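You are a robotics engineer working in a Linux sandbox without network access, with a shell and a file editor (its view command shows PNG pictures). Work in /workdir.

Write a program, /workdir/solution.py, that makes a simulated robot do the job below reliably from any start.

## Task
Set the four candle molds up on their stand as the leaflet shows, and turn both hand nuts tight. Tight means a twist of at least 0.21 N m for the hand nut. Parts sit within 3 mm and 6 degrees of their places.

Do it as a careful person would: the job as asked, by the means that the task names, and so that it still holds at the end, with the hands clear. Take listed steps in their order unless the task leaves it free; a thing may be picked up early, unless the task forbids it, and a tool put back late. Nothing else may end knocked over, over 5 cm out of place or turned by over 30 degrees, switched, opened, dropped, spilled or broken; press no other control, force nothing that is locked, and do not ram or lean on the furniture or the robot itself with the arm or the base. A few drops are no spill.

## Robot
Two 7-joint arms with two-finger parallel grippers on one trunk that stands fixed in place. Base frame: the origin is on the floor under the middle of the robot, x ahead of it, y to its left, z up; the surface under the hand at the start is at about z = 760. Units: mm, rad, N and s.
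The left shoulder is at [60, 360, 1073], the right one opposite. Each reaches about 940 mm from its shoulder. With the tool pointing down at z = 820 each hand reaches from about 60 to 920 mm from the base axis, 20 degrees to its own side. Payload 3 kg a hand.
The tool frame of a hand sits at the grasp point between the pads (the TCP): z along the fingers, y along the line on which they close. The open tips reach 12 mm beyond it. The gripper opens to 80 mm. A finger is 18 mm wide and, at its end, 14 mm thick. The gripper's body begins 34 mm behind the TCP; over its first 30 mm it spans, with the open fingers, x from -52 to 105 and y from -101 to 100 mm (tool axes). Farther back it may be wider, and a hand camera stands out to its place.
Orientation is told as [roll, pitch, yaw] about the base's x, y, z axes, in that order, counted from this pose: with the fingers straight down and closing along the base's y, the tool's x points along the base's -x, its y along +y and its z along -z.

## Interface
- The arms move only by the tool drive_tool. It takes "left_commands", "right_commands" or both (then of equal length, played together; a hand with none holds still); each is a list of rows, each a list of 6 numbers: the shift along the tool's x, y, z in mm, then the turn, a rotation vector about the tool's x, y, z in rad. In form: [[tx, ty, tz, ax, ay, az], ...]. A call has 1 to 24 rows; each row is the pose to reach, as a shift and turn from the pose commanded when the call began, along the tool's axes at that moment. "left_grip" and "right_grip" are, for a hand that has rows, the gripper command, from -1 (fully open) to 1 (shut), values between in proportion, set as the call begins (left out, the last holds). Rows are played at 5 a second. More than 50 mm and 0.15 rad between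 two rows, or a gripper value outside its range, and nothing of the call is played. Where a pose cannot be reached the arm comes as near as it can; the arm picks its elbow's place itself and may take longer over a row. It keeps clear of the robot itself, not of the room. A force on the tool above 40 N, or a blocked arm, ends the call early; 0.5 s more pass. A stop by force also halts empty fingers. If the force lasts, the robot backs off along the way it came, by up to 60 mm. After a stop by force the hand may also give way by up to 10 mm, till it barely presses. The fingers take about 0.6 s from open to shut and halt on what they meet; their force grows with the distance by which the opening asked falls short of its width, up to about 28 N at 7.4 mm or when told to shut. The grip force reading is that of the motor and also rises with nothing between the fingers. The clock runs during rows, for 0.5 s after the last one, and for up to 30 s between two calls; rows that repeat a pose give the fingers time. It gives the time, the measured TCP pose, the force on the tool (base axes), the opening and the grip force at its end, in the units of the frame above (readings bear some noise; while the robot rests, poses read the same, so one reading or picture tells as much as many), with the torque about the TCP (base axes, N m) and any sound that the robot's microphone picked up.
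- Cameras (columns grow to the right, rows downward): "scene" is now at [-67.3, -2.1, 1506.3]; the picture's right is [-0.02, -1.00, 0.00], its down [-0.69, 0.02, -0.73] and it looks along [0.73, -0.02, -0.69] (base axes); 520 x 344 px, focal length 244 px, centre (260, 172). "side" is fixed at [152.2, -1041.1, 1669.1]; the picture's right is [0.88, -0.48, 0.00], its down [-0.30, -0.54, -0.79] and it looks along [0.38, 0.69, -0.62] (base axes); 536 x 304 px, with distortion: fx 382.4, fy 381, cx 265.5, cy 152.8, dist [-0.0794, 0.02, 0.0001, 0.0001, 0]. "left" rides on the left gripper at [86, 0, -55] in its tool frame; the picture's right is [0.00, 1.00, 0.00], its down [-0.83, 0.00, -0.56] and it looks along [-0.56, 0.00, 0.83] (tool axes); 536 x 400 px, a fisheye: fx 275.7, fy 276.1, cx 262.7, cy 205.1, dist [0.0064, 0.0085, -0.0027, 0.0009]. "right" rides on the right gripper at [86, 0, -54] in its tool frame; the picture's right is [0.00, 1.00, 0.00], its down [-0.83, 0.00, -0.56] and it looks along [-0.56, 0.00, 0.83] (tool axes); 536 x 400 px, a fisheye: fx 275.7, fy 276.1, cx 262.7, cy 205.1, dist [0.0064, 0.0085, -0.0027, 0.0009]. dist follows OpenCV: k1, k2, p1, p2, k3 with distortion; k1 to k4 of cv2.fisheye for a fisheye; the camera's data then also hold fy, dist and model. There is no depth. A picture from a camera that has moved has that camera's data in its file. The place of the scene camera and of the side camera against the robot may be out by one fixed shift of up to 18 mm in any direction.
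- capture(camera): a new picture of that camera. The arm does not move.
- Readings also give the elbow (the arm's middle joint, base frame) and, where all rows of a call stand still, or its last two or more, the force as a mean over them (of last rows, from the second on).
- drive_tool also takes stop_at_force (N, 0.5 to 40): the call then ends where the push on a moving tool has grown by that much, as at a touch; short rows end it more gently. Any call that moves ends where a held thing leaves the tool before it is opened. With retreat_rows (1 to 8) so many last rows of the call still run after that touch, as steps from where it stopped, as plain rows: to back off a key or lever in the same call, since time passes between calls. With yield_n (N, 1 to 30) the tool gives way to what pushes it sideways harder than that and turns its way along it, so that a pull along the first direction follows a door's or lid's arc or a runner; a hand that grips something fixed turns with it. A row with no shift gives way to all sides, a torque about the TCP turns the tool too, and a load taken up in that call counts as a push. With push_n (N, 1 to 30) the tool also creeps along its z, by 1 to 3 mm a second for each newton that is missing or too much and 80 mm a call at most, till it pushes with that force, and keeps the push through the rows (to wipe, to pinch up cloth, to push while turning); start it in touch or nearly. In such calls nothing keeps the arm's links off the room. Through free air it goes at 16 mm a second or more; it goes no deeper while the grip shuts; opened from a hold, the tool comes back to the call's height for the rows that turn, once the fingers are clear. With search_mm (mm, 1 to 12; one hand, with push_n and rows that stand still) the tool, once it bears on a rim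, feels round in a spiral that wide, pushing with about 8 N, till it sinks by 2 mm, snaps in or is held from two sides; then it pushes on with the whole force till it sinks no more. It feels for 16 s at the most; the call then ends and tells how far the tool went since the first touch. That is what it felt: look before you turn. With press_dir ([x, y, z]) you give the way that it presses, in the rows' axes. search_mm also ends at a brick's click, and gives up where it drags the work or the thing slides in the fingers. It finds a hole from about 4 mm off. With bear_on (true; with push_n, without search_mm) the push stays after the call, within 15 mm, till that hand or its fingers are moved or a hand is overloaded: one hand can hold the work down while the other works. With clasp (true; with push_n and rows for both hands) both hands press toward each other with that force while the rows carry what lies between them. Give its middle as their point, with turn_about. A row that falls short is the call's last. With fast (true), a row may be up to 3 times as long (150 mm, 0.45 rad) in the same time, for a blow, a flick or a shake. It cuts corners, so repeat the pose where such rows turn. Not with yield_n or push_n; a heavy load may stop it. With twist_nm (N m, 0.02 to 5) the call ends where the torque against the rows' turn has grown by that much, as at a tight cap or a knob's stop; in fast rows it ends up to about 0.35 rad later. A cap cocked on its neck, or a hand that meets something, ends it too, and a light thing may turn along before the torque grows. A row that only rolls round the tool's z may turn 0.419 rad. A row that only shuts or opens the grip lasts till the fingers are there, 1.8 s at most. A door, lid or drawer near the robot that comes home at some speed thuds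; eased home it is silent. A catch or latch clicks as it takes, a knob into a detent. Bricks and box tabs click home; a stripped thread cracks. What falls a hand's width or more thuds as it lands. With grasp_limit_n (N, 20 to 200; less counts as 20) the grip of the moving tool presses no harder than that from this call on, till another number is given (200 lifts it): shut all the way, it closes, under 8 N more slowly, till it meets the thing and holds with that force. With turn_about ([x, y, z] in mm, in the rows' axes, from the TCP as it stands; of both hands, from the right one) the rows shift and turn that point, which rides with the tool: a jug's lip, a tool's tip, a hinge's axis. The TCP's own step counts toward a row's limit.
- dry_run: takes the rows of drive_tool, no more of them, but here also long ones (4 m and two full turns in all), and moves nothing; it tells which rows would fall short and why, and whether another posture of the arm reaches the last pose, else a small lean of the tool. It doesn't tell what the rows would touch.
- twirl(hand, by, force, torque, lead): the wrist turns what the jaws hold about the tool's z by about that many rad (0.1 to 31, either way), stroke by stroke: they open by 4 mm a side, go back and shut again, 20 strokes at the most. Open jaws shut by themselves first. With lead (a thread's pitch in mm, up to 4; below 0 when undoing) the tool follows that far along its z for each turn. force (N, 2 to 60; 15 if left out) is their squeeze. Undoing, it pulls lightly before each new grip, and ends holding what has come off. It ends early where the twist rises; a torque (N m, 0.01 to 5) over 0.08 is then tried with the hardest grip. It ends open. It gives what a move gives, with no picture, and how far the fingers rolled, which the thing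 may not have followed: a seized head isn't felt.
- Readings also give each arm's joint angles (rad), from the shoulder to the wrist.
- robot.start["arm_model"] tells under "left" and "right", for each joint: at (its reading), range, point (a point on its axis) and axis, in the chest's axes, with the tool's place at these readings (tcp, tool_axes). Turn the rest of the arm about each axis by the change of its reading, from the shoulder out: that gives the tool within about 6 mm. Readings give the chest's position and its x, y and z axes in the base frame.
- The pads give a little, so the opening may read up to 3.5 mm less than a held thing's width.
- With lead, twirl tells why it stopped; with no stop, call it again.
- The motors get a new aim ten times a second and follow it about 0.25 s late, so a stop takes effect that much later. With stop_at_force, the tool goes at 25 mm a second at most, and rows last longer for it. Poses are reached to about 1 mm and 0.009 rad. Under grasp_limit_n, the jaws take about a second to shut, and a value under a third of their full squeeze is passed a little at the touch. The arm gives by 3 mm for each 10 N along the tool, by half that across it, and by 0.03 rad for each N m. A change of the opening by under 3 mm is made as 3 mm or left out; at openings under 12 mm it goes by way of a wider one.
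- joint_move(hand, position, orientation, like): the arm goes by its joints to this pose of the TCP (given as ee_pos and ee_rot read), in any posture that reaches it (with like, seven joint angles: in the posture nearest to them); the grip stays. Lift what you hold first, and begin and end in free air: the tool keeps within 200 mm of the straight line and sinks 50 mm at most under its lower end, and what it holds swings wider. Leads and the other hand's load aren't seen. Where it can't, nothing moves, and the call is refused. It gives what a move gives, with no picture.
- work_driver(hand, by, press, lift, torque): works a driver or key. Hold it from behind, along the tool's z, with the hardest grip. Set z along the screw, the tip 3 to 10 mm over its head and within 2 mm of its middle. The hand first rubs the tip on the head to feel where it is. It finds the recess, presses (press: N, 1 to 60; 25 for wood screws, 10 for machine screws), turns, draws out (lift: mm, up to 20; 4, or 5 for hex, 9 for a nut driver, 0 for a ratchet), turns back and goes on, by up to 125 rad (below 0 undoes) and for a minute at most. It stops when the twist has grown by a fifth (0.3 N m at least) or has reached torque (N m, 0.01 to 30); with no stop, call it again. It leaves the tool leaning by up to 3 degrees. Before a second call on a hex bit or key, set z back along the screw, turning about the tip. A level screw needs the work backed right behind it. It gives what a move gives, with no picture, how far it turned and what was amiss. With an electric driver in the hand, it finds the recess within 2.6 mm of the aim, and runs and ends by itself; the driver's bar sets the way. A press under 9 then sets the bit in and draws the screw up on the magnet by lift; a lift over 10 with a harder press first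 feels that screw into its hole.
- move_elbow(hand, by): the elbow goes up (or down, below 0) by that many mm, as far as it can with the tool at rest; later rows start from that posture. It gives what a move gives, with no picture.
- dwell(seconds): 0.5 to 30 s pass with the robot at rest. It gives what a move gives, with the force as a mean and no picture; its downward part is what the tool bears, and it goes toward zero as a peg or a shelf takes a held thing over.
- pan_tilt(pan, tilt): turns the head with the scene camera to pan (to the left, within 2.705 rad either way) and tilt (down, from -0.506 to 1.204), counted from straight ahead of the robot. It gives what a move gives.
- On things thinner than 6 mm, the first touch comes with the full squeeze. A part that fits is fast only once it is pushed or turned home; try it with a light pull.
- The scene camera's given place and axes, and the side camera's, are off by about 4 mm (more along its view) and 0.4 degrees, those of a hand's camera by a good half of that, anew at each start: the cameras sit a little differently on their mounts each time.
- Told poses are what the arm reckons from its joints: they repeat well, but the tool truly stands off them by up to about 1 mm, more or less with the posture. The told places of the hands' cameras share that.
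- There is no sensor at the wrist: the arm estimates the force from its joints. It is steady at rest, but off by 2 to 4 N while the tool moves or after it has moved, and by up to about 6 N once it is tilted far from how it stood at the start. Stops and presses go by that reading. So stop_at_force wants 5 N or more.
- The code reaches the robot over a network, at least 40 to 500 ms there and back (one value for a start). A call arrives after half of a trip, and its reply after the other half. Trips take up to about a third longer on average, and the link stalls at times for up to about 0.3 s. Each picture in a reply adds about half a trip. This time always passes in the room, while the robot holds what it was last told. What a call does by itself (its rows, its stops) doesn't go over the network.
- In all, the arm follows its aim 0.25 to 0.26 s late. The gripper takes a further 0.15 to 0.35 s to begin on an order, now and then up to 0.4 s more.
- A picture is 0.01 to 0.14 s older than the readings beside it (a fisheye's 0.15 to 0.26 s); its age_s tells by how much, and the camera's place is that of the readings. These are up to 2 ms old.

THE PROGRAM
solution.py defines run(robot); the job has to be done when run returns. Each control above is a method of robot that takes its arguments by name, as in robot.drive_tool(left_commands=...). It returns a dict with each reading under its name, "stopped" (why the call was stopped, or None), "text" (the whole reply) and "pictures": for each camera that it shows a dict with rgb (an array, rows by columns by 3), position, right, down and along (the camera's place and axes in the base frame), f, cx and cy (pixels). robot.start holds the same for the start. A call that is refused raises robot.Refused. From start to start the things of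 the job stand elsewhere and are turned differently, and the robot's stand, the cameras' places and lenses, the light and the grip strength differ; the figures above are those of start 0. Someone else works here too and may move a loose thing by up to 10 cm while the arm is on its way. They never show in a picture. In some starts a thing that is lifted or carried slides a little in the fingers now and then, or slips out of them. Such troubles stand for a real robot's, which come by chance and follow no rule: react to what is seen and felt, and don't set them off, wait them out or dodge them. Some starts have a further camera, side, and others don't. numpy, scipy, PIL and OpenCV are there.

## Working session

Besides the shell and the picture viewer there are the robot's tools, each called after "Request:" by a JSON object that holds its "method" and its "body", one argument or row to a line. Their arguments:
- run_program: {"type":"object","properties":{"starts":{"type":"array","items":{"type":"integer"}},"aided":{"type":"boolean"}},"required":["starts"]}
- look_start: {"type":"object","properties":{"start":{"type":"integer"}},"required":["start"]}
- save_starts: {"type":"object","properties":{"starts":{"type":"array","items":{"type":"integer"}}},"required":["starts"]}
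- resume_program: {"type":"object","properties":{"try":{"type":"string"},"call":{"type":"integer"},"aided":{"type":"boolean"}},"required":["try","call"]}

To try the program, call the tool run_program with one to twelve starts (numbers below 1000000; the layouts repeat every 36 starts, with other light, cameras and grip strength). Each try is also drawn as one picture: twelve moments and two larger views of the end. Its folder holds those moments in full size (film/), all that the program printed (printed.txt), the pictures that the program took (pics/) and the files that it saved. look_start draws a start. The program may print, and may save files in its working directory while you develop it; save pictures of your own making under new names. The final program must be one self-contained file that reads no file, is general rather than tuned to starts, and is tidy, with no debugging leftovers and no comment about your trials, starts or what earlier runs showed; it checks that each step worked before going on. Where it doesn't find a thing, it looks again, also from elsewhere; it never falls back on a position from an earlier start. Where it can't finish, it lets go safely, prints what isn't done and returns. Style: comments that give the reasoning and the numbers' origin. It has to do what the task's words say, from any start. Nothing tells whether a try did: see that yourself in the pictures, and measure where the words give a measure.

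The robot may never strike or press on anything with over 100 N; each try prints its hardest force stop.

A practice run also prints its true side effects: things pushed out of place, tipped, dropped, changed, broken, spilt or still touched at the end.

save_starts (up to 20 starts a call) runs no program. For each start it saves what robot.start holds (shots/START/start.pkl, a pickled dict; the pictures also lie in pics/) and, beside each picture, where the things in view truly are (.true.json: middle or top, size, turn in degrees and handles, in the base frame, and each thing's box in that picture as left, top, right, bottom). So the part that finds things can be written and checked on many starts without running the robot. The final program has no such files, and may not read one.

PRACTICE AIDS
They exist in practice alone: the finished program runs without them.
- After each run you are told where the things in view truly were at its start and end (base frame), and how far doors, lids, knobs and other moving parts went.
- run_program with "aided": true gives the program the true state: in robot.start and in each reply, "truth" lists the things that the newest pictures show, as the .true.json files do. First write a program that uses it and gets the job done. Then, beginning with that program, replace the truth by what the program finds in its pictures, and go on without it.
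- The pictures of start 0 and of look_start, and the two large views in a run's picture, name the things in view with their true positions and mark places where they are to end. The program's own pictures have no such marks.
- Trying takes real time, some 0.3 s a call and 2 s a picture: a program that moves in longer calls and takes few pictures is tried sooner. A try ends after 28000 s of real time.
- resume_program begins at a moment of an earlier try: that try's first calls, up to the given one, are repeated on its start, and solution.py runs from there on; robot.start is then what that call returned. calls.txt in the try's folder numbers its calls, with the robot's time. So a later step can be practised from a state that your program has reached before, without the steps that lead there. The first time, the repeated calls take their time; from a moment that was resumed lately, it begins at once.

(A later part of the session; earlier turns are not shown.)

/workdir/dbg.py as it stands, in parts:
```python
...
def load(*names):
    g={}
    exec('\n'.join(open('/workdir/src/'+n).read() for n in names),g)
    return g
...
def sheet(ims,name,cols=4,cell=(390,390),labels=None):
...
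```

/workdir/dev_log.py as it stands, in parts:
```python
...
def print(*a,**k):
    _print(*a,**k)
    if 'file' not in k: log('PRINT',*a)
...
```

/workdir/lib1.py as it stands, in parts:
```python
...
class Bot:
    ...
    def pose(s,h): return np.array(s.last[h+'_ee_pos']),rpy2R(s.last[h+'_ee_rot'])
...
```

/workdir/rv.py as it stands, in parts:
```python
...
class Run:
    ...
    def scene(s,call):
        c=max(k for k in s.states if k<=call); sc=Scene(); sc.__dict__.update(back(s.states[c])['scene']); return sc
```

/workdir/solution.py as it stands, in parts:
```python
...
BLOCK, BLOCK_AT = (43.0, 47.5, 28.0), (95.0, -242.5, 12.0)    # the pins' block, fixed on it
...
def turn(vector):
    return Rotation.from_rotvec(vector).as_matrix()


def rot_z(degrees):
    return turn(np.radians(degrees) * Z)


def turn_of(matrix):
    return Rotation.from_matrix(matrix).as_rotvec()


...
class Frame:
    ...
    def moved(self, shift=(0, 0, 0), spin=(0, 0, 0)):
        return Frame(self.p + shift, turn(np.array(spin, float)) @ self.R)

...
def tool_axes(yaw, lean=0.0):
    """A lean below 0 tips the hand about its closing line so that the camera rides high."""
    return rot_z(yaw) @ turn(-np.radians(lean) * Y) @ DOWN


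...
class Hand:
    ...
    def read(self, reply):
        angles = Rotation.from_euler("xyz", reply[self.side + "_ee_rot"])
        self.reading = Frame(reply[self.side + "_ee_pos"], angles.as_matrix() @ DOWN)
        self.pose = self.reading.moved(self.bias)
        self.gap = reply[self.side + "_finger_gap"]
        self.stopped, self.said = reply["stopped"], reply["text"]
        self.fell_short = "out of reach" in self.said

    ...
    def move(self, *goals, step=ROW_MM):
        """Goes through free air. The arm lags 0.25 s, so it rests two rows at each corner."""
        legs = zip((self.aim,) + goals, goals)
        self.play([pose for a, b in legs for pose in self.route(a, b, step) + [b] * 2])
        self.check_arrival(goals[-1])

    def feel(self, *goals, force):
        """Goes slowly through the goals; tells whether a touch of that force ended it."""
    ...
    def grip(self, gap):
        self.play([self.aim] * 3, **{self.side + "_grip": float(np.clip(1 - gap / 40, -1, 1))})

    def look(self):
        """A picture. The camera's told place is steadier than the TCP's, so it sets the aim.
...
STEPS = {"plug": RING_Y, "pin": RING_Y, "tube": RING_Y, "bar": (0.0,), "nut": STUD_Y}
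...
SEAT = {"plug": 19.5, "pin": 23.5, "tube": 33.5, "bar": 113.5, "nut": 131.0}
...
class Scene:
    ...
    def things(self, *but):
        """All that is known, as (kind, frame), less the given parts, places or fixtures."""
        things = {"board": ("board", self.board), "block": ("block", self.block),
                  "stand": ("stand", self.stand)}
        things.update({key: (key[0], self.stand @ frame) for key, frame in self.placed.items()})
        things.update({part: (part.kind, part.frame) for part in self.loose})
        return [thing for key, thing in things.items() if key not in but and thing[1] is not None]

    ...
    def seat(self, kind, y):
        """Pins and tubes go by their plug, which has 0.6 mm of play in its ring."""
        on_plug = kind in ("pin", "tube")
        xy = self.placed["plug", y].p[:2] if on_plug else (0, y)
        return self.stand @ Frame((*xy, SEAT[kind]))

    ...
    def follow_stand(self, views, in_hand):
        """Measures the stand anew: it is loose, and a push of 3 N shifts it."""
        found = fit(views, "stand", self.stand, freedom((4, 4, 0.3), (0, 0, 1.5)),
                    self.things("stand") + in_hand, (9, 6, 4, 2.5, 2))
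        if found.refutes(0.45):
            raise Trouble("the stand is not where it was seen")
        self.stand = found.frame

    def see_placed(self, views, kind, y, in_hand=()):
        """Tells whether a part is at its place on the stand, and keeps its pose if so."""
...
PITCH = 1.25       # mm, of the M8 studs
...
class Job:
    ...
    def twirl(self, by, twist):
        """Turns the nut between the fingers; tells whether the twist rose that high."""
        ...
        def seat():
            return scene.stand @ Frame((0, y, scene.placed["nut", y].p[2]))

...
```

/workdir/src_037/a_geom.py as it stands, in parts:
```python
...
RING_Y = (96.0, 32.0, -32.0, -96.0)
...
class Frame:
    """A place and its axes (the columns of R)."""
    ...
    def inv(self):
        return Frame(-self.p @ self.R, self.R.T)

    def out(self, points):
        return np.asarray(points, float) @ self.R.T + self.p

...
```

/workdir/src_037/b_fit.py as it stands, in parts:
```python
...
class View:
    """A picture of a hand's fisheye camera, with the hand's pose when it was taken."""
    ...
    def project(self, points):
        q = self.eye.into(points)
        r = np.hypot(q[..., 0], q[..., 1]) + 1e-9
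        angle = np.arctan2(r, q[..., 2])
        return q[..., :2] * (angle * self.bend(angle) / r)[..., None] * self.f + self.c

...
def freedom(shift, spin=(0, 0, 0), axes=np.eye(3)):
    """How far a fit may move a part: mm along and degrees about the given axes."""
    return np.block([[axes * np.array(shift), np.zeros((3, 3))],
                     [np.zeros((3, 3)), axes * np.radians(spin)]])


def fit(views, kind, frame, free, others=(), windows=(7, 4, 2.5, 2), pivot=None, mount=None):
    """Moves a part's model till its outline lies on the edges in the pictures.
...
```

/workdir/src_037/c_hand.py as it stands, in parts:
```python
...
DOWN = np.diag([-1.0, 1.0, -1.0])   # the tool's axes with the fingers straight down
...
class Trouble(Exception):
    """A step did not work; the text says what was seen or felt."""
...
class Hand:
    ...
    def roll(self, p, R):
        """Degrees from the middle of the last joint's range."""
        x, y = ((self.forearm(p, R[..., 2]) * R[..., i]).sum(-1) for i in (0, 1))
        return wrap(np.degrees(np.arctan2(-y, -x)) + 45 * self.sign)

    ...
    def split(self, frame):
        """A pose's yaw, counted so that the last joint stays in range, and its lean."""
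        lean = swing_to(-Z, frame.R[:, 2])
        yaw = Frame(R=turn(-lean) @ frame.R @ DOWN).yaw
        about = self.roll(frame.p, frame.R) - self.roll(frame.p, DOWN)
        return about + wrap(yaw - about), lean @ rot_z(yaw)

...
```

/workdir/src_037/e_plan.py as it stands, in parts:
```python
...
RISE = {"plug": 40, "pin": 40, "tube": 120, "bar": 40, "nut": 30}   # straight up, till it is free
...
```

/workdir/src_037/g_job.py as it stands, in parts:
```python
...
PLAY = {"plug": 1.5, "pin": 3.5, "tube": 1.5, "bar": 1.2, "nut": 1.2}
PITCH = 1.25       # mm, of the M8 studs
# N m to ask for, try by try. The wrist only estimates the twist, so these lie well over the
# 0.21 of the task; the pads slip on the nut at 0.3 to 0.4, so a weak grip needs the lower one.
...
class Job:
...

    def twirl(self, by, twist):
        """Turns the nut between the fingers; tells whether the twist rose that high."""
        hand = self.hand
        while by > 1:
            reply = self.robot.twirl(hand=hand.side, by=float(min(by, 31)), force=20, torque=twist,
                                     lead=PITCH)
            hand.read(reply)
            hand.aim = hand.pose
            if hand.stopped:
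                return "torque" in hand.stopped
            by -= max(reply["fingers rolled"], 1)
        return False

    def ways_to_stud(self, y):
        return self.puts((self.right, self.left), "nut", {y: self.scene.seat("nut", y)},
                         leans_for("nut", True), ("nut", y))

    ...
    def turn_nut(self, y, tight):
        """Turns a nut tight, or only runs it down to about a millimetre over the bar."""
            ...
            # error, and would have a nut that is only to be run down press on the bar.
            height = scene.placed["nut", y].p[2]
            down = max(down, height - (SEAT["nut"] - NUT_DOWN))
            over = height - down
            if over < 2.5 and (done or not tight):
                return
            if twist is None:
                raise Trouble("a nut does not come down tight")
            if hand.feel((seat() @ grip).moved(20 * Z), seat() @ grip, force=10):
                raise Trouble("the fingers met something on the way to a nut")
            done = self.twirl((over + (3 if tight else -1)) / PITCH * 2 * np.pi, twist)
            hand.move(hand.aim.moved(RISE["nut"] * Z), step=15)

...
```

```bash
cd /workdir && cat > t46.py <<'E'
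from rv import *
d='/workdir/runs/037_start261'
fs=sorted((f for f in glob.glob(d+'/pics/*.png') if not os.path.basename(f).startswith('000')),key=lambda f:int(os.path.basename(f).split('_')[0]))
V=[]
for f in fs:
    p=json.load(open(f[:-4]+'.json')); p['rgb']=np.array(Image.open(f).convert('RGB'))
    eye=Frame(p['position'],np.array([p['right'],p['down'],p['along']]).T)
    tool=eye@Frame((86,0,-55),np.array([[0,1,0],[-.83,0,-.56],[-.56,0,.83]]).T).inv()
    v=View(p,tool,60,Frame()); v.name=os.path.basename(f)[:-4]; V.append(v)
if __name__=='__main__':
    T=np.array([799,-206,800.]); near=[v for v in V if np.linalg.norm((v.tool.p-T)[:2])<25]
    for v in near: print(v.name,v.tool.p.round(1),round(Frame(R=v.tool.R@DOWN).yaw),round(Frame(R=v.tool.R@DOWN).tilt))
    ims=[]
    for v in near[:16]:
        u=v.project(T[None])[0]; r=int(np.clip(276*48/np.linalg.norm(v.eye.p-T),40,120))
        im=np.clip(v.rgb,0,255).astype(np.uint8); im=cv2.copyMakeBorder(im,150,150,150,150,0)
        ims.append(im[int(u[1])+150-r:int(u[1])+150+r,int(u[0])+150-r:int(u[0])+150+r][::-1,::-1])
    sheet(ims,'o.png',4,(380,380),[v.name for v in near])
E
python3 t46.py
```

```text
114_right [ 800.8 -205.8  966.2] 60 7
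117_right [ 800.1 -206.1  835.9] 60 7
121_right [ 801.6 -206.2  862.3] 60 7
122_right [ 801.6 -206.2  862.3] 60 7
196_right [ 801.7 -205.8 1056.1] 60 0
198_right [ 800.7 -207.9  943.8] 60 0
203_right [ 801.5 -206.6  954.8] 60 0
348_right [ 802.7 -207.8 1019.4] -89 22
353_right [ 800.3 -208.5  905.9] -90 22
359_right [ 802.1 -209.5  926.5] -90 22
```

View /workdir/o.png

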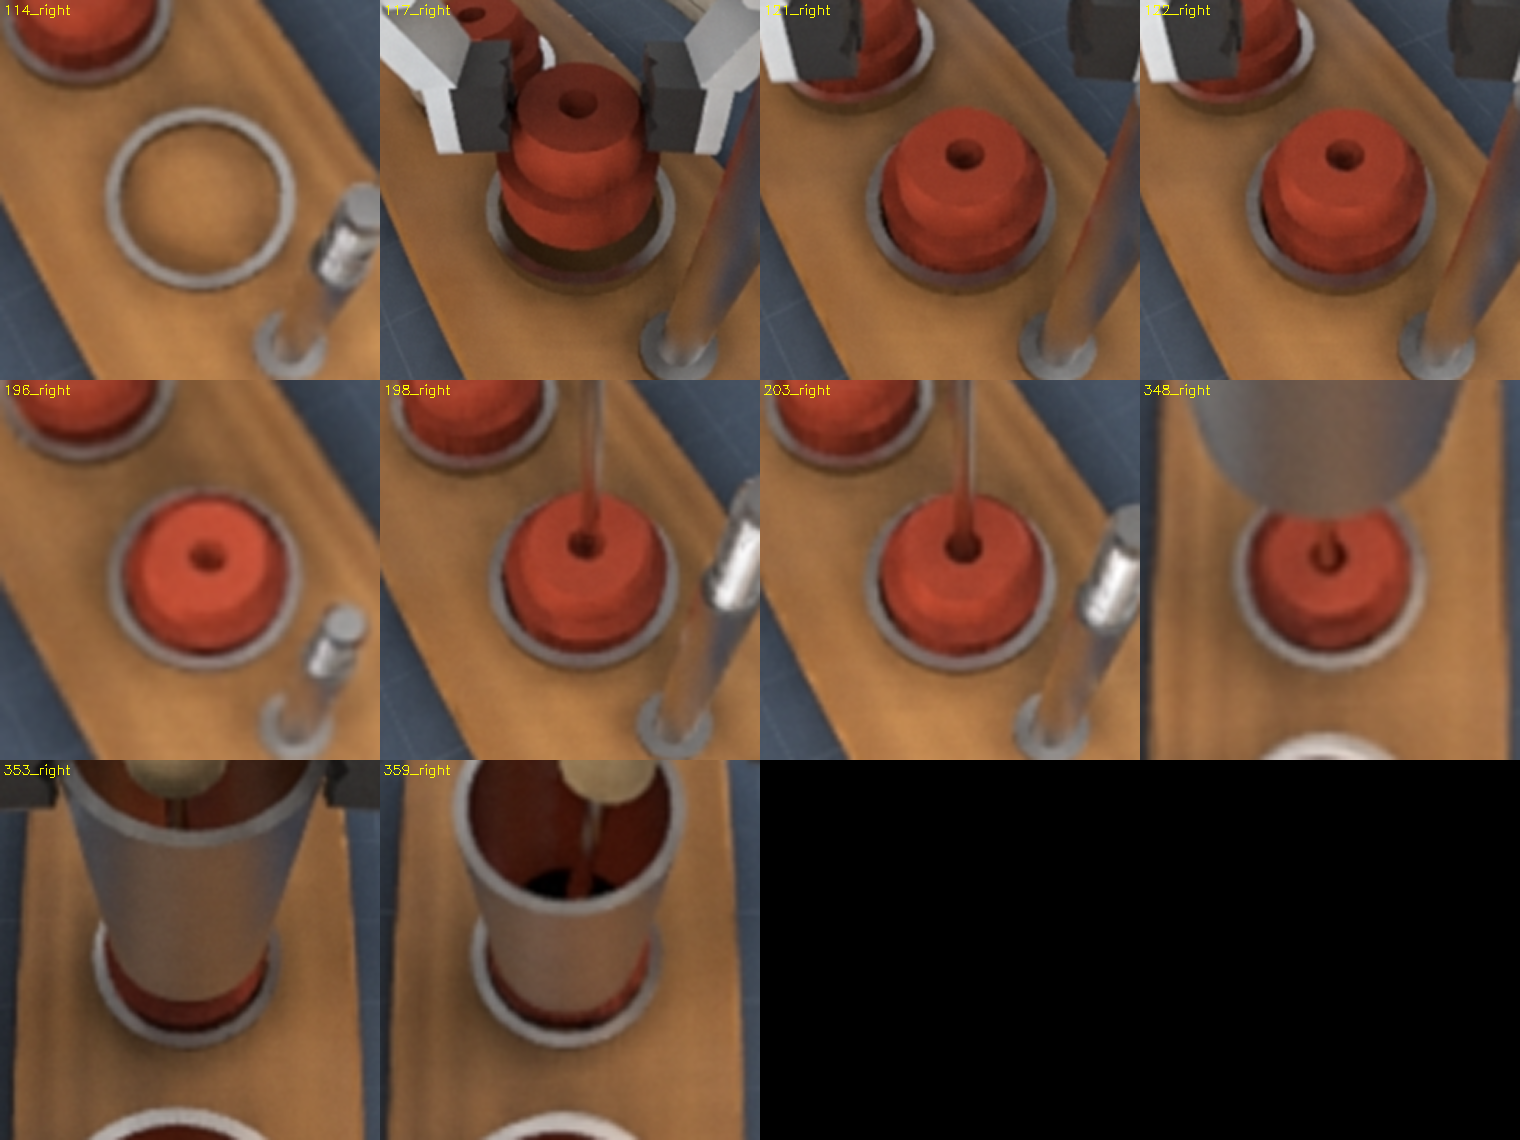

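```bash
cd /workdir && cat > t47.py <<'E'
from t46 import *
num=lambda v:int(v.name.split('_')[0])
R_=[v for v in V if 'right' in v.name]
st=Frame((800,-110,772))
cal=[v for v in R_ if num(v)<30]
f=fit(cal,'stand',st,freedom((6,6,4),(0,0,2)),windows=(8,6,4,2.5,2,2),mount=Frame()); print(f.frame.p,f.score,f.mount.p)
for v in R_: v.eye=v.told@f.mount
st=f.frame
np.set_printoptions(precision=2)
for v in R_:
    n=num(v)
    if n<115: continue
    T=st.out((0,-96,30)); u=v.project(T[None])[0]
    if not(20<u[0]<516 and 20<u[1]<380) or np.linalg.norm(v.eye.p-T)>330: continue
    oth=[('plug',st@Frame((0,y,19.5))) for y in RING_Y]
    if n>355: oth+=[('tube',st@Frame((0,y,33.5))) for y in RING_Y]
    if n>378: oth+=[('bar',st@Frame((0,0,113.5)))]
    s=fit([v],'stand',st,freedom((4,4,.3),(0,0,1.5)),oth,(9,6,4,2.5,2))
    if s.score<.5: print(v.name,'no stand',round(s.score,2)); continue
    st=s.frame; S=[('stand',st)]
    p=fit([v],'plug',st@Frame((0,-96,19.5)),freedom((1.5,1.5,1),(3,3,0)),S+[o for o in oth if o[0]!='plug'],(6,4,2.5,2),pivot=7); r=st.inv()@p.frame
    line='%s stand %s %.1f | plug %s lean %s sc %.2f n %d'%(v.name,st.p,st.yaw,r.out(12.5*Z)-[0,-96,32],np.degrees(r.R[:2,2]).round(1),p.score,p.count)
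    if n>355:
        p=fit([v],'tube',st@Frame((0,-96,33.5)),freedom((2,2,.7),(2,2,0)),S+[o for o in oth if o[0]=='bar'],(6,4,2.5,2),pivot=0); r=st.inv()@p.frame
        line+=' | tube %s lean %s sc %.2f'%(r.out(40*Z)-[0,-96,73.5],np.degrees(r.R[:2,2]).round(1),p.score)
    print(line)
E
python3 t47.py | cut -c1-220; sed -n '345,433p' runs/037_start261/calls.txt | awk '{printf "%s:%s:%s ", $1,$2,substr($4,1,3)}'
```

```text
[ 800.5 -111.   772.5] 0.9882720875684128 [1.  2.3 0.5]
117_right stand [ 800.45 -110.73  772.43] -0.0 | plug [1.41 1.13 0.9 ] lean [1.9 2.4] sc 0.32 n 76
121_right stand [ 800.45 -110.76  772.94] -0.0 | plug [1.   0.07 0.41] lean [0.2 0.2] sc 0.95 n 75
122_right stand [ 800.51 -110.83  772.94] 0.0 | plug [0.95 0.05 0.17] lean [0.2 0.4] sc 0.96 n 75
135_right stand [ 800.67 -110.73  772.68] 0.1 | plug [ 0.49 -0.07 -0.26] lean [-0.5 -1.8] sc 1.00 n 66
137_right stand [ 800.27 -110.67  772.52] -0.0 | plug [ 0.49 -0.74  0.11] lean [-0.2 -0.2] sc 0.91 n 74
141_right stand [ 800.04 -110.57  772.46] -0.0 | plug [ 0.49 -0.74  0.03] lean [-0.5 -0.4] sc 0.95 n 73
142_right stand [ 800.07 -110.68  772.47] -0.0 | plug [ 0.46 -0.75  0.01] lean [-0.4 -0.3] sc 0.93 n 74
168_right stand [ 800.1  -111.45  772.56] 0.1 | plug [0.6  0.14 0.09] lean [1.1 0.5] sc 1.00 n 52
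170_right stand [ 800.14 -111.58  772.64] 0.1 | plug [0.73 0.25 0.12] lean [0.6 0.8] sc 1.00 n 54
172_right stand [ 800.27 -111.67  772.69] 0.1 | plug [0.7  0.23 0.2 ] lean [0.8 0.6] sc 0.96 n 47
177_right stand [ 800.6  -111.27  772.62] 0.0 | plug [ 0.18 -0.01 -0.06] lean [ 2.2 -0.3] sc 1.00 n 70
179_right stand [ 800.69 -111.07  772.76] 0.1 | plug [ 0.44 -0.17  0.16] lean [2.  0.4] sc 0.93 n 72
184_right stand [ 800.46 -111.05  772.62] 0.1 | plug [ 0.36 -0.14  0.08] lean [2.  0.2] sc 1.00 n 72
188_right stand [ 800.23 -111.84  772.6 ] 0.1 | plug [0.69 0.18 0.11] lean [0.5 0.8] sc 1.00 n 52
190_right stand [ 800.3  -111.64  772.51] 0.1 | plug [0.64 0.28 0.13] lean [0.7 1. ] sc 0.98 n 52
192_right stand [ 800.28 -112.09  772.32] 0.1 | plug [0.67 0.41 0.3 ] lean [0.2 0.5] sc 0.79 n 53
196_right stand [ 800.62 -111.59  772.27] 0.0 | plug [ 0.16 -0.61 -0.14] lean [1.5 0.6] sc 1.00 n 66
198_right stand [ 800.7  -110.64  772.33] 0.1 | plug [0.84 0.01 0.07] lean [0.3 0.5] sc 0.87 n 77
203_right stand [ 800.38 -110.9   772.31] 0.1 | plug [ 0.76 -0.16 -0.06] lean [0.7 0.9] sc 0.92 n 66
208_right stand [ 800.44 -111.81  772.32] 0.1 | plug [ 0.21 -0.17 -0.14] lean [-0.  -0.2] sc 0.22 n 51
210_right no stand 0.33
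217_right stand [ 799.85 -110.72  772.26] 0.0 | plug [ 0.64 -0.77  0.  ] lean [ 0.2 -0.1] sc 0.96 n 74
222_right stand [ 800.11 -111.    772.16] 0.0 | plug [ 0.51 -0.7   0.08] lean [0.8 0.1] sc 0.95 n 80
226_right stand [ 800.52 -111.46  772.18] 0.1 | plug [-0.79 -0.45 -0.06] lean [ 0.1 -0.2] sc 0.42 n 74
228_right stand [ 800.07 -111.19  772.23] 0.3 | plug [ 0.13 -0.16 -0.07] lean [0.4 0.5] sc 0.28 n 64
230_right no stand 0.49
236_right stand [ 800.03 -111.17  772.27] -0.0 | plug [ 0.75 -0.86  0.13] lean [ 0.1 -0.7] sc 0.97 n 72
241_right stand [ 800.18 -111.29  772.3 ] 0.1 | plug [ 0.64 -0.73  0.07] lean [ 0.  -0.7] sc 0.96 n 72
306_right stand [ 800.12 -110.55  772.41] 0.1 | plug [ 0.26  0.27 -0.13] lean [ 0.6 -1.7] sc 0.93 n 68
310_right stand [ 800.32 -111.1   772.51] 0.0 | plug [ 0.39 -0.17  0.02] lean [ 0.5 -0.4] sc 0.87 n 38
317_right stand [ 800.56 -111.07  772.58] 0.0 | plug [ 0.43 -0.07 -0.03] lean [ 0.8 -1. ] sc 0.80 n 44
348_right stand [ 799.99 -110.89  772.66] 0.1 | plug [ 0.35  0.18 -0.1 ] lean [ 1.7 -1.4] sc 0.77 n 69
353_right stand [ 800.31 -111.57  772.82] 0.0 | plug [0.11 1.11 0.12] lean [0.3 0.2] sc 0.29 n 69
359_right stand [ 800.36 -111.37  772.87] 0.0 | plug [ 0.06  0.99 -0.02] lean [-0.   0.2] sc 1.00 n 18 | tube [0.16 1.7  0.33] lean [ 0.9 -3.2] sc 0.69
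363_right stand [ 800.44 -111.07  772.74] 0.0 | plug [-0.33 -0.39 -0.06] lean [-0.1 -0.1] sc 0.94 n 16 | tube [ 0.96 -0.45  0.02] lean [0.4 0.4] sc 0.93
371_right stand [ 800.32 -110.81  772.56] -0.0 | plug [-0.32 -0.42 -0.01] lean [-0.1 -0.1] sc 1.00 n 15 | tube [ 0.88 -0.53  0.01] lean [0.4 0.4] sc 0.92
379_right no stand 0.0
382_right stand [ 799.9  -111.13  772.54] -0.1 | plug [ 0.03 -0.37  0.03] lean [ 0.  -0.2] sc 0.93 n 14 | tube [ 1.75 -0.36  0.2 ] lean [ 0.4 -0.2] sc 0.97
390_right stand [ 800.41 -110.61  772.49] 0.1 | plug [-0.02 -0.02 -0.01] lean [ 0. -0.] sc 1.00 n 7 | tube [ 0.46 -0.73 -0.03] lean [ 0.3 -0.2] sc 0.94
392_right stand [ 800.65 -110.79  772.55] 0.1 | plug [-0.37 -0.21 -0.09] lean [ 0.1 -0.1] sc 1.00 n 8 | tube [ 0.35 -0.31 -0.01] lean [ 0.1 -0. ] sc 0.95
397_right stand [ 800.4  -110.93  772.49] 0.2 | plug [-0.17 -0.2  -0.06] lean [-0.1 -0. ] sc 1.00 n 8 | tube [ 0.25 -0.85 -0.04] lean [ 0.  -0.1] sc 1.00
402_right stand [ 798.31 -113.05  772.45] 0.2 | plug [ 0. -0. -0.] lean [0. 0.] sc 0.00 n 0 | tube [ 0. -0.  0.] lean [0. 0.] sc 0.00
449_right stand [ 800.56 -110.63  772.45] 0.0 | plug [-0.21  0.03 -0.01] lean [-0. -0.] sc 1.00 n 6 | tube [ 0.61 -0.69 -0.03] lean [ 0.6 -0.2] sc 0.94
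458_right stand [ 800.29 -110.95  772.42] -0.1 | plug [-1.75  0.81  0.08] lean [-0.6  0.2] sc 0.80 n 10 | tube [-2.55 -0.09 -0.06] lean [-1.7  0.3] sc 1.00
473_right stand [ 799.92 -111.08  772.39] -0.0 | plug [-1.55  0.64  0.04] lean [-0.5  0.2] sc 0.80 n 10 | tube [-2.6   0.2  -0.05] lean [-1.5  0.3] sc 0.96
479_right stand [ 799.92 -111.1   772.38] -0.0 | plug [-1.61  0.75  0.07] lean [-0.5  0.2] sc 0.80 n 10 | tube [-2.64  0.05 -0.05] lean [-1.4  0.3] sc 1.00
345:627.0:cap 346:628.6:dri 347:630.2:dri 348:633.8:dri 349:633.9:cap 350:636.4:dri 351:636.4:cap 352:638.3:dri 353:639.9:dri 354:641.3:dri 355:641.4:cap 356:646.5:dri 357:647.7:dri 358:647.8:cap 359:650.2:dri 360:650.3:cap 361:653.1:dri 362:653.2:cap 363:654.9:dri 364:656.4:dri 365:661.9:dri 366:662.9:dri 367:664.8:dri 368:666.4:dri 369:667.7:dri 370:667.8:cap 371:673.8:dri 372:677.1:dri 373:678.8:dri 374:678.9:cap 375:681.3:dri 376:681.4:cap 377:684.2:dri 378:684.3:cap 379:686.0:dri 380:687.6:dri 381:693.1:dri 382:695.1:dri 383:695.1:cap 384:697.0:dri 385:697.1:cap 386:698.8:dri 387:700.2:dri 388:701.5:dri 389:701.6:cap 390:703.7:dri 391:704.9:dri 392:704.9:cap 393:707.7:dri 394:772.5:twi 395:837.5:twi 396:859.1:twi 397:860.4:dri 398:863.4:dri 399:864.6:dri 400:864.6:cap 401:870.6:dri 402:873.6:dri 403:874.7:dri 404:874.8:cap 405:877.5:dri 406:945.2:twi 407:1028.2:twi 408:1029.5:dri 409:1031.5:dri 410:1032.7:dri 411:1032.8:cap 412:1036.9:dri 413:1042.1:dri 414:1043.3:dri 415:1043.4:cap 416:1046.1:dri 417:1086.1:twi 418:1087.5:dri 419:1092.3:dri 420:1093.6:dri 421:1093.7:cap 422:1100.4:dri 423:1104.0:dri 424:1105.2:dri 425:1105.3:cap 426:1108.0:dri 427:1121.0:twi 428:1122.4:dri 429:1125.0:dri 430:1126.4:dri 431:1126.5:cap 432:1128.4:dri 433:1131.4:dri 
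```

```bash
cd /workdir && cat > t48.py <<'E'
from t46 import *
num=lambda v:int(v.name.split('_')[0])
W=[v for v in V if 395<num(v)]
for v in W: print(v.name,v.tool.p.round(1),round(Frame(R=v.tool.R@DOWN).yaw),round(Frame(R=v.tool.R@DOWN).tilt,1))
ims=[];L=[]
for v in V:
    if num(v) in (397,402,449,458,473,479) :
        T=np.array([800,-225,870.]); u=v.project(T[None])[0]; r=130
        im=cv2.copyMakeBorder(np.clip(v.rgb,0,255).astype(np.uint8),150,150,150,150,0)
        ims.append(im[int(u[1])+150-r:int(u[1])+150+r,int(u[0])+150-r:int(u[0])+150+r][::-1,::-1]); L.append(v.name)
sheet(ims,'o.png',3,(500,500),L)
E
python3 t48.py; cat src/e_plan.py | sed -n 1,125p
```

```text
397_right [ 801.5 -250.2  960.8] 50 0.0
400_right [ 700.7 -395.8  950.6] 24 0.0
402_right [ 700.8 -396.1  825.1] 23 0.0
404_right [ 701.9 -395.5  789.9] 23 0.0
412_right [619.2  64.5 829.9] 80 0.0
417_left [619.5  63.6 950.7] -55 3.0
419_left [619.1  62.3 826.4] -55 3.3
421_left [619.5  61.8 791.1] -55 3.3
426_left [797.9  29.2 955.7] 140 3.3
428_left [797.8  28.7 937.2] 140 2.9
432_left [798.   28.9 962.5] 140 3.6
435_left [796.6  28.7 951.5] 140 3.2
445_left [796.6  28.  952.2] 140 3.6
449_right [ 799.9 -251.1  951.2] 50 0.0
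458_right [ 801.7 -250.   952.2] 50 0.0
462_left [800.3  29.7 946.4] 140 3.1
469_left [797.9  28.9 946.3] 140 3.7
473_right [ 797.9 -251.5  945.2] 50 0.0
479_right [ 800.  -250.4  945.5] 50 0.0


# ---------------------------------------------------------------------------
# Choosing grasps
# ---------------------------------------------------------------------------
WIDTH = {"plug": 30.0, "tube": 2 * TUBE_R, "pin": 2 * KNOB_R, "nut": 2 * NUT_FLAT,
         "bar": 2 * BAR[0]}
OPEN_BY = 12.0                         # the jaws pass a part this much wider than it is
LEANS = np.arange(-67.5, 53, 7.5)      # of the hand against the part's own axis
RISE = {"plug": 40, "pin": 40, "tube": 120, "bar": 40, "nut": 30}   # straight up, till it is free
RUN_UP = 20.0                          # pushing fingers come down this far behind a part
STANDS_UP = {"plug": 37.5, "nut": 22.5, "tube": 7.5}   # let go so far off upright, it settles

# In the board's frame: the desk, the wall on the left, and the room kept clear for the things
# behind the board, the shirt beside it and the leaflet, which leans back by 20 degrees.
DESK_EDGE, WALL = -195.0, 700.0
LEAFLET = Frame((175, 0, 0), turn(0.3 * Y)), box(0, 100, -225, 225, 0, 280)
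ROOM = [(Frame(), box(DESK_EDGE, 600, -900, 900, -50, 0)),
        (Frame(), box(235, 600, -900, 900, 0, 70)),
        (Frame(), box(DESK_EDGE, 600, 555, 900, 0, 70)), LEAFLET]


def grasp(kind, yaw, lean):
    """The tool's pose in a part's frame. The pads' middle lies 3.5 mm beyond the TCP."""
    R = tool_axes(yaw, lean)
    hang = 8.5 * abs(R[2, 2]) + 9 * abs(R[2, 0])       # from that middle to the lowest corner
    height = {"plug": FLANGE_H + 2 + hang, "tube": TUBE_H - 2, "pin": PIN_H - 7, "bar": BAR[2] - 2,
              "nut": BOSS_H + 1 + hang if abs(lean) < 90 else NUT_H - 2 - hang}[kind]
    return Frame(height * Z - 3.5 * R[:, 2], R)


def grasp_yaws(kind):
    return {"bar": (90, -90), "nut": np.arange(0, 360, 45)}.get(kind, np.arange(0, 360, 10))


def hand_skin(gap):
    """Points on the hand in its tool frame, close together on the fingers."""
    return np.vstack([s.skin(7.0 if s.half.max() < 10 else 60.0) for s in hand_solids(gap)])


class Clutter:
    """What the hand must not touch: points on the parts, and the flat things as solids."""

    def __init__(self, things):
        self.board = next(frame for kind, frame in things if kind == "board")
        self.flats = [(self.board @ frame, solid) for frame, solid in ROOM]
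        points = []
        for kind, frame in things:
            for solid in SOLIDS[kind]:
                if not solid.rounded:
                    self.flats.append((frame, solid))
                if solid.half[0] < 100:
                    points.append(frame.out(solid.skin(7.0 if solid.rounded else 12.0)))
        self.points = np.vstack(points)
        self.tree = cKDTree(self.points)

    def leaves_room(self, skin):
        """Whether a part with these surface points is well on the desk and reaches into nothing."""
        return (self.board.into(skin)[:, 0].min() > DESK_EDGE + 20
                and all(solid.distance(frame.into(skin)).min() > -4 for frame, solid in self.flats)
                and self.tree.query(skin)[0].min() > 2)

    def clearance(self, hand, P, R, gap):
        """The mm between all this and the hand, for each of many poses close together."""
        near = self.points[np.linalg.norm(self.points - P.mean(0), axis=-1) < 190]
        clear = np.full(len(P), 50.0)
        if len(near):
            local = ((near - P[:, None]) @ R).astype(np.float32)
            clear = np.min([s.distance(local).min(1) for s in hand_solids(gap)], 0)
        skin = hand_skin(gap)
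        tips = skin[:, 2] > -6
        skin = skin @ R.transpose(0, 2, 1) + P[:, None]
        # The wrist and the forearm behind it, as balls of 65 mm.
        wrist = hand.wrist(P, R[:, :, 2])[:, None]
        balls = wrist + np.array([0, 70, 140])[:, None] * unit(hand.shoulder - wrist)
        clear = np.minimum(clear, self.tree.query(balls)[0].min(1) - 65)
        for frame, solid in self.flats:
            # The tips may come closer to what the parts lie on: its height is well known.
            scale = np.where(tips & (solid.half[0] > 100) & (solid.half[2] < 30), 3, 1)
            clear = np.minimum(clear, (solid.distance(frame.into(skin)) * scale).min(1))
            clear = np.minimum(clear, solid.distance(frame.into(balls)).min(1) - 65)
        return clear


def best_poses(hand, poses, gap, clutter, entry):
    """Of {lean: poses}, the best pose of each lean that has one, as {lean: (cost, pose)}.

    The hand has to reach the pose from so many mm straight above it.
    """
    leans = np.array([lean for lean in poses for _ in poses[lean]])
    flat = [pose for lean in poses for pose in poses[lean]]
    P, R = np.array([f.p for f in flat]), np.array([f.R for f in flat])
    slack = np.minimum(hand.slack(P, R[:, :, 2]), hand.slack(P + entry * Z, R[:, :, 2]))
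    roll = hand.roll(P, R)
    camera_low = np.degrees(np.arctan2(-R[:, 2, 0], -R[:, 2, 2]))
    askew = np.degrees(np.arcsin(np.minimum(np.abs(R[:, 2, 1]), 1)))     # the closing line's slope
    wrist = hand.wrist(P, R[:, :, 2])
    across = hand.sign * (np.array([P, P - 207 * R[:, :, 2]])[..., 1] - hand.fence) - [[0], [65]]
    # Rolled clockwise, the left arm swings its elbow out, as if the wrist went 0.9 mm a degree.
    off_wall = hand.wall - wrist[:, 1] - 0.9 * np.maximum(-roll, 0)
    ok = np.flatnonzero((slack > 0) & (np.abs(roll) < 152) & (askew < 26) & (camera_low < 54)
                        & (camera_low > -69) & (across > 0).all(0) & (off_wall > 200))
    if len(ok) == 0:
        return {}
    clear = clutter.clearance(hand, P[ok], R[ok], gap)
    cost = (0.4 * np.maximum(10 - clear, 0) ** 2 + 0.1 * np.maximum(25 - clear, 0)
            + 0.2 * np.maximum(25 - slack[ok], 0) + 0.01 * np.abs(roll[ok]) + 0.5 * askew[ok]
            + 0.003 * camera_low[ok] ** 2 + 0.3 * np.maximum(camera_low[ok], 0)
            + 20 * hand.overbent(P[ok], R[ok, :, 2]))
    for bad in hand.shunned:      # the same spot, and turned by under 25 degrees
        cost += 30 * ((np.linalg.norm((P[ok] - bad.p)[:, :2], axis=-1) < 30)
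                      & ((R[ok] * bad.R).sum((1, 2)) > 1 + 2 * np.cos(np.radians(25))))
    best = {}
    for i in np.argsort(cost):
        if clear[i] > 2:
            best.setdefault(leans[ok[i]], (cost[i], flat[ok[i]]))
    return best


def leans_for(kind, to_seat):
    """The wrist twirls a nut about the tool's axis, so that has to lie close to the stud's."""
    return (-7.5, -6.0, -4.5, -3.0, 0.0, 3.0, 4.5, 6.0, 7.5) if kind == "nut" and to_seat else LEANS


def ways_to_take(hand, kind, frame, clutter, leans):
```

View /workdir/o.png

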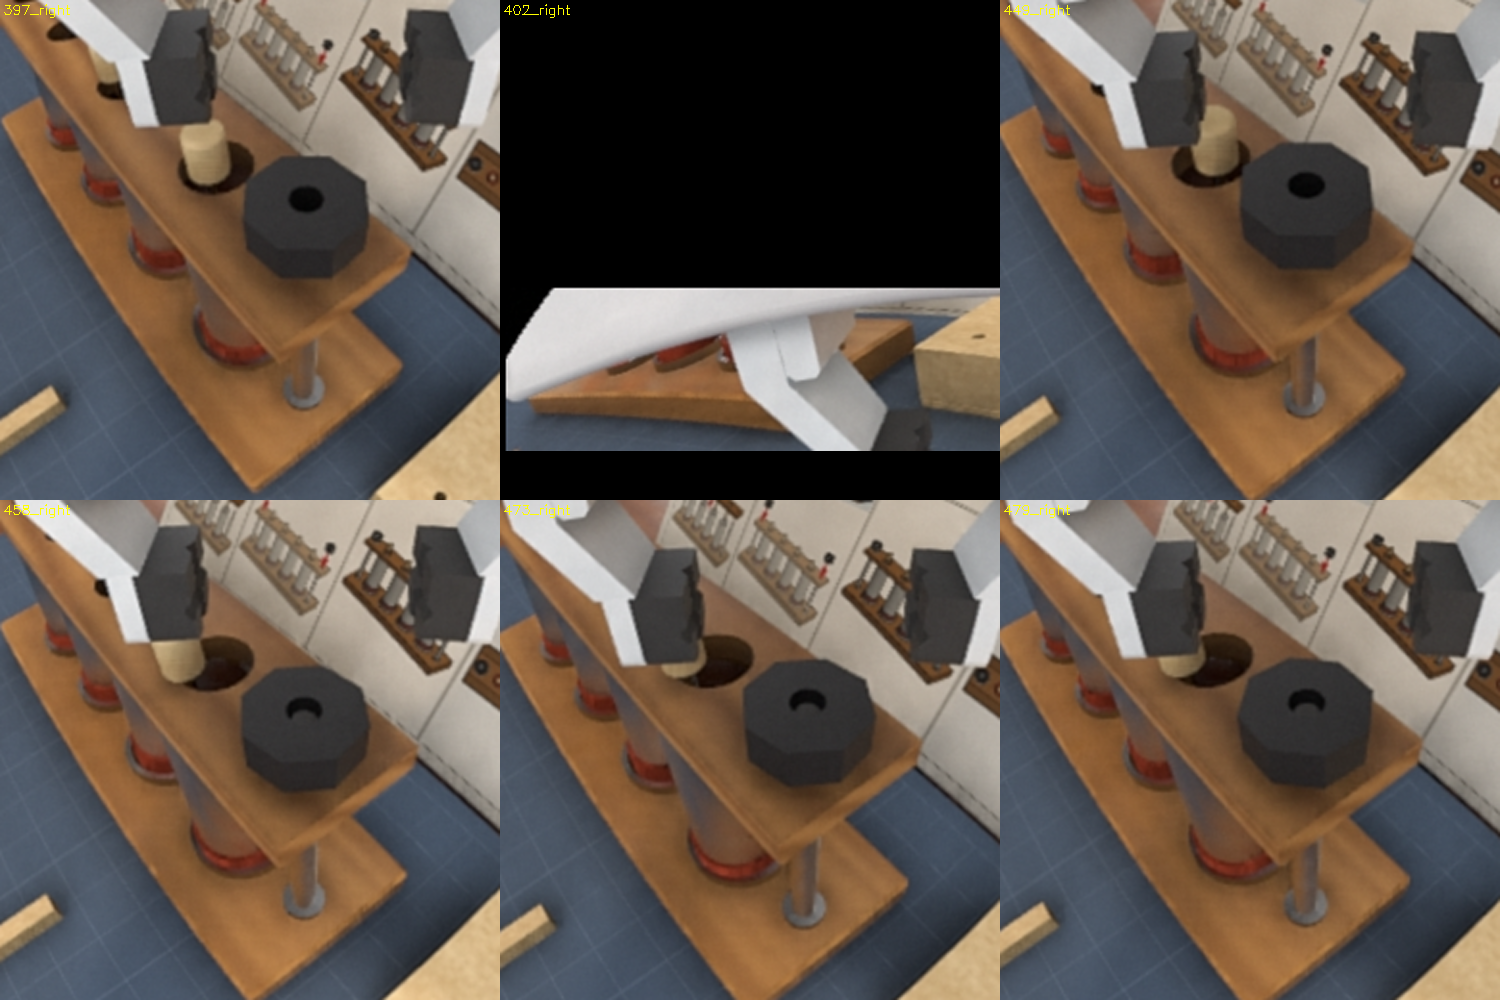

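```bash
cd /workdir && cat >> t47.py <<'E'
print('MOUNT',f.mount.p.tolist(),turn_of(f.mount.R).tolist())
E
python3 t47.py | tail -1 > m.txt; cat m.txt; cat > exp_head.py <<'E'


def setup(robot):
    j = Job(robot); j.hand = j.right; sc = j.scene
    j.right.mount = Frame(MP, turn(np.array(MR)))
    sc.stand = Frame((800.4, -110.8, 772.45)); sc.board = Frame((740, -110, 760)); sc.block = sc.board @ Frame(BLOCK_AT)
    for kind in ("plug", "tube", "bar"):
        for y in STEPS[kind]:
            sc.placed[kind, y] = Frame((0, y, SEAT[kind]))
    sc.placed["nut", -140.0] = Frame((0, -140, 125))
    return j, sc


def report(j, sc, tag):
    h = j.hand; back = h.aim
    h.move(h.aim.moved(30 * Z), step=15)
    h.move(Frame(h.aim.p, tool_axes(50))); h.grip(42)
    v = h.look(); sc.follow_stand([v], []); st = sc.stand
    sc.see_placed([v], "nut", -140.0)
    t = fit([v], "tube", st @ Frame((0, -96, 33.5)), freedom((2, 2, .7), (2, 2, 0)), sc.things(("tube", -96.0)), (6, 4, 2.5, 2), pivot=0)
    p = max((fit([v], "pin", sc.seat("pin", -96.0).moved(spin=np.radians(a) * rot_z(b) @ X), freedom((.3, .3, .3), (2, 2, 0)), sc.things(), pivot=11)
             for a in (2.5, 4.5) for b in range(0, 360, 45)), key=lambda f: f.merit)
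    print(tag, "stand", st.p.round(1), "nut z %.1f" % sc.placed["nut", -140.0].p[2], "tube", ((st.inv() @ t.frame).out(40 * Z) - [0, -96, 73.5]).round(1), round(t.score, 2),
          "knob", ((st.inv() @ p.frame).out(114 * Z)[:2] - [0, -96]).round(1), round(p.score, 2))
    return back
E
cat > mkx.py <<'E'
import sys,glob
m=open('m.txt').read().split('MOUNT')[1].strip(); a,b=m.split('] [')
s=''.join(open(f).read() for f in sorted(glob.glob('/workdir/src/*.py')))+'\nMP,MR=%s],[%s\n'%(a,b)+open('exp_head.py').read()+'\n\n'+open(sys.argv[1]).read()
open('solution.py','w').write(s); compile(s,'s','exec')
E
cat > x1.py <<'E'
def run(robot):
    print(robot.start["text"][:1500])
    j, sc = setup(robot); h = j.hand
    for k in range(7):
        back = report(j, sc, k)
        h.grip(38)
        h.move(back.moved(30 * Z)); h.feel(back, force=10)
        r = robot.twirl(hand="right", by=4.0, force=20, torque=0.35, lead=PITCH); h.read(r); h.aim = h.pose
        print("  ", r["fingers rolled"], r["stopped"], h.pose.p.round(1), h.gap, r["right_contact_force"], r["right_torque"])
        if r["stopped"]:
            break
    report(j, sc, "end")
E
python3 mkx.py x1.py; sed -n '403,409p' runs/037_start261/calls.txt
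```

```text
MOUNT [0.9999379655183216, 2.258664826086407, 0.5190535631902653] [-0.00018556405516091703, 0.004192802881666968, -0.0005298841637197942]
403 874.7 s drive_tool
404 874.8 s capture
405 877.5 s drive_tool
406 945.2 s twirl
407 1028.2 s twirl
408 1029.5 s drive_tool
409 1031.5 s drive_tool
```

Request:
{"method": "resume_program", "body": {
  "try": "037_start261",
  "call": 406
}}

```text
start 261: the program ran to its end; ended at 1098 s after 36 calls; force stops 0; side effects: none; picture: runs/038_start261/film.png
truly, at the start (base frame, mm): mold plug middle [720.0, 105.0, 784.0], turned -90.0 degrees; wick pin middle [860.0, -323.0, 837.0], turned -90.0 degrees; mold tube middle [865.0, 105.0, 812.0], turned -90.0 degrees; mold plug middle [720.0, 180.0, 784.0], turned -90.0 degrees; wick pin middle [858.0, -378.0, 837.0], turned -90.0 degrees; mold tube middle [863.0, 223.0, 812.0], turned -143.0 degrees; mold plug middle [665.0, 151.0, 784.0], turned 93.0 degrees; wick pin middle [812.0, -323.0, 837.0], turned -90.0 degrees; mold tube middle [795.0, 105.0, 812.0], turned -90.0 degrees; mold plug middle [597.0, 201.0, 784.0], turned 28.0 degrees; wick pin middle [811.0, -378.0, 837.0], turned -90.0 degrees; mold tube middle [780.0, 168.0, 812.0], turned 57.0 degrees; clamp bar middle [670.0, -110.0, 789.0], turned -90.0 degrees; hand nut middle [581.0, -150.0, 780.0], turned 11.0 degrees; hand nut middle [700.0, -395.0, 780.0], turned -90.0 degrees; blue project board middle [740.0, -110.0, 780.0], turned -90.0 degrees
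truly, at the end (base frame, mm): mold plug middle [801.0, -78.0, 805.0], turned -130.0 degrees; wick pin middle [801.0, -12.0, 857.0], turned -50.0 degrees; mold tube middle [798.0, -207.0, 846.0], turned 117.0 degrees; mold plug middle [800.0, -14.0, 804.0], turned -60.0 degrees; wick pin middle [803.0, -79.0, 857.0], turned -60.0 degrees; mold tube middle [800.0, -15.0, 846.0], turned 157.0 degrees; mold plug middle [799.0, -207.0, 805.0], turned -59.0 degrees; wick pin middle [801.0, -140.0, 857.0], turned -67.0 degrees; mold tube middle [802.0, -142.0, 847.0], turned -80.0 degrees; mold plug middle [802.0, -142.0, 804.0], turned -67.0 degrees; wick pin middle [795.0, -207.0, 857.0], turned -78.0 degrees; mold tube middle [802.0, -78.0, 846.0], turned 167.0 degrees; clamp bar middle [802.0, -110.0, 892.0], turned -90.0 degrees; hand nut middle [801.0, -250.0, 905.0], turned -97.0 degrees; hand nut middle [800.0, 30.0, 905.0], turned 94.0 degrees; mold stand middle [800.0, -110.0, 841.0], turned -90.0 degrees
time: 945.2
left_ee_pos: [660.7, 428.1, 1201.8]
left_ee_rot: [-0.002, 0.003, -1.574]
left_contact_force: [-1.3, -0.2, 1.0]
left_mean force: [-1.27, -0.11, 1.05]
left_torque: [0.11, -0.22, -0.02]
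left_finger_gap: 42.2
left_gripper_force: 0.0
left_joint angles: [-0.265, 0.141, 0.169, 1.555, -0.028, 1.449, -1.67]
left_elbow: [184.1, 379.9, 1373.9]
right_ee_pos: [800.4, -249.3, 918.8]
right_ee_rot: [0.0, 0.003, -1.751]
right_contact_force: [-1.1, 1.2, -2.6]
right_mean force: [-1.03, 1.24, -2.56]
right_torque: [-0.16, -0.06, -0.05]
right_finger_gap: 45.2
right_gripper_force: 0.0
right_joint angles: [0.34, 0.813, -0.279, 1.269, 0.232, 1.087, 1.787]
right_elbow: [335.0, -287.2, 1232.1]
chest position: [0.3, -0.0, 1072.9]
chest axes: [[1.0, 0.0, 0.0], [0.0, 1.0, 0.0], [0.0, 0.0, 1.0]]
head pan, tilt: [-0.087, 0.738]
fingers rolled: 18.326
strokes: 7
0 stand [ 800.8 -111.   772.4] nut z 127.9 tube [-2.8  0.4 -0.1] 1.0 knob [-10.2   2.2] 1.0
   3.997 None [ 800.2 -250.5  917.5] 45.2 [-1.3, 0.6, -2.0] [0.0, -0.11, -0.06]
1 stand [ 800.9 -111.2  772.4] nut z 126.9 tube [-2.8  0.4 -0. ] 1.0 knob [-10.1   2.2] 1.0
   3.997 None [ 800.5 -250.2  917. ] 45.2 [-0.4, 1.0, -1.6] [0.03, 0.07, -0.18]
2 stand [ 801.  -110.9  772.4] nut z 126.5 tube [-2.8  0.4 -0.1] 1.0 knob [-9.9  2.5] 1.0
   3.997 None [ 800.7 -250.2  916.4] 45.2 [-2.6, 1.7, -0.8] [-0.17, -0.31, -0.14]
3 stand [ 800.7 -110.6  772.3] nut z 125.4 tube [-2.7 -0.  -0.1] 1.0 knob [-9.9  1.6] 1.0
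   2.007 the twist at the wrist rose to the torque asked for [ 799.5 -250.8  915.7] 45.2 [-1.7, 0.7, -1.0] [0.08, -0.15, 0.03]
end stand [ 800.9 -111.2  772.3] nut z 125.1 tube [-2.6  0.2 -0. ] 0.92 knob [-8.9  2.1] 1.0
```

```bash
cd /workdir && cat ed.py | head -20 && python3 - <<'E'
p='src/g_job.py'; s=open(p).read()
a=s.index('    def twirl(self, by, twist):'); b=s.index('    def ways_to_stud')
s=s[:a]+'''    def twirl(self, pose, travel, twist):
        """Turns the nut at this pose down by so many mm; tells whether the twist rose that high.

        Fingers that pass the next pin drag its knob and cock the plug under it. So they come
        down across the rack, and each stroke swings from one side of the knob to the other.
        """
        hand, yaw = self.hand, (self.scene.stand.inv() @ pose @ Frame(R=DOWN)).yaw
        across = min((pose @ Frame(R=rot_z(yaw + side)) for side in (90, -90)),
                     key=lambda f: abs(hand.roll(f.p, f.R)))
        hand.move(across.moved(RISE["nut"] * Z))
        if hand.feel(across.moved(20 * Z), across, force=10):
            raise Trouble("the fingers met something on the way to a nut")
        lead = PITCH * STROKE / 360
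        for stroke in range(round(travel / lead)):
            hand.move(across @ Frame(stroke * lead * Z, rot_z(-STROKE / 2)))
            hand.read(self.robot.twirl(hand=hand.side, by=float(np.radians(STROKE)), force=20,
                                       torque=twist, lead=PITCH))
            hand.aim = hand.pose
            if hand.stopped:
                return "torque" in hand.stopped
        return False

'''+s[b:]
old='''            if hand.feel((seat() @ grip).moved(20 * Z), seat() @ grip, force=10):
                raise Trouble("the fingers met something on the way to a nut")
            done = self.twirl((over + (3 if tight else -1)) / PITCH * 2 * np.pi, twist)
'''
assert old in s
s=s.replace(old,'''            done = self.twirl(seat() @ grip, over + (3 if tight else -1), twist)
''')
old='PITCH = 1.25       # mm, of the M8 studs\n'
s=s.replace(old,old+"STROKE = 135.0     # degrees: three of a nut's eight flats; the fingers' corners just clear a knob\n")
open(p,'w').write(s)
E
cat > x2.py <<'E'
def run(robot):
    j, sc = setup(robot); h = j.hand
    sc.placed["nut", -140.0] = Frame((0, -140, 131)); sc.placed["nut", 140.0] = Frame((0, 140, 125))
    j.right.fence, j.left.wall = 265, 590
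    real = robot.twirl
    def twirl(**k):
        y0 = Frame(R=h.pose.R @ DOWN).yaw; r = real(**k)
        print("  t %.0f yaw %.0f -> %.0f" % (r["time"], y0, np.degrees(r["right_ee_rot"][2])), r["fingers rolled"], r["strokes"], r["stopped"], np.round(r["right_ee_pos"], 1), r["right_finger_gap"], np.round(r["right_joint angles"][6], 2))
        return r
    class R:
        def __getattr__(s, n): return twirl if n == "twirl" else getattr(robot, n)
    j.robot = R()
    h.move(h.aim.moved(-29 * Z + 29 * Z)); h.aim = h.aim.moved(-30 * Z + 30 * Z)
    report(j, sc, "before")
    j.turn_nut(-140.0, True)
    h.move(h.aim.moved(-0 * Z))
    report(j, sc, "end")
E
sed -i 's/    h.move(h.aim.moved(30 \* Z), step=15)/    h.move(Frame((*h.aim.p[:2], 951), h.aim.R), step=15)/' exp_head.py; python3 mkx.py x2.py
```

```text
def sub(p,old,new):
    p='/workdir/src/'+p; s=open(p).read(); assert s.count(old)==1,(p,old,s.count(old)); open(p,'w').write(s.replace(old,new))
def between(p,a,b,new):
    p='/workdir/src/'+p; s=open(p).read(); i=s.index(a); j=s.index(b,i) if b else len(s); open(p,'w').write(s[:i]+new+s[j:])
```

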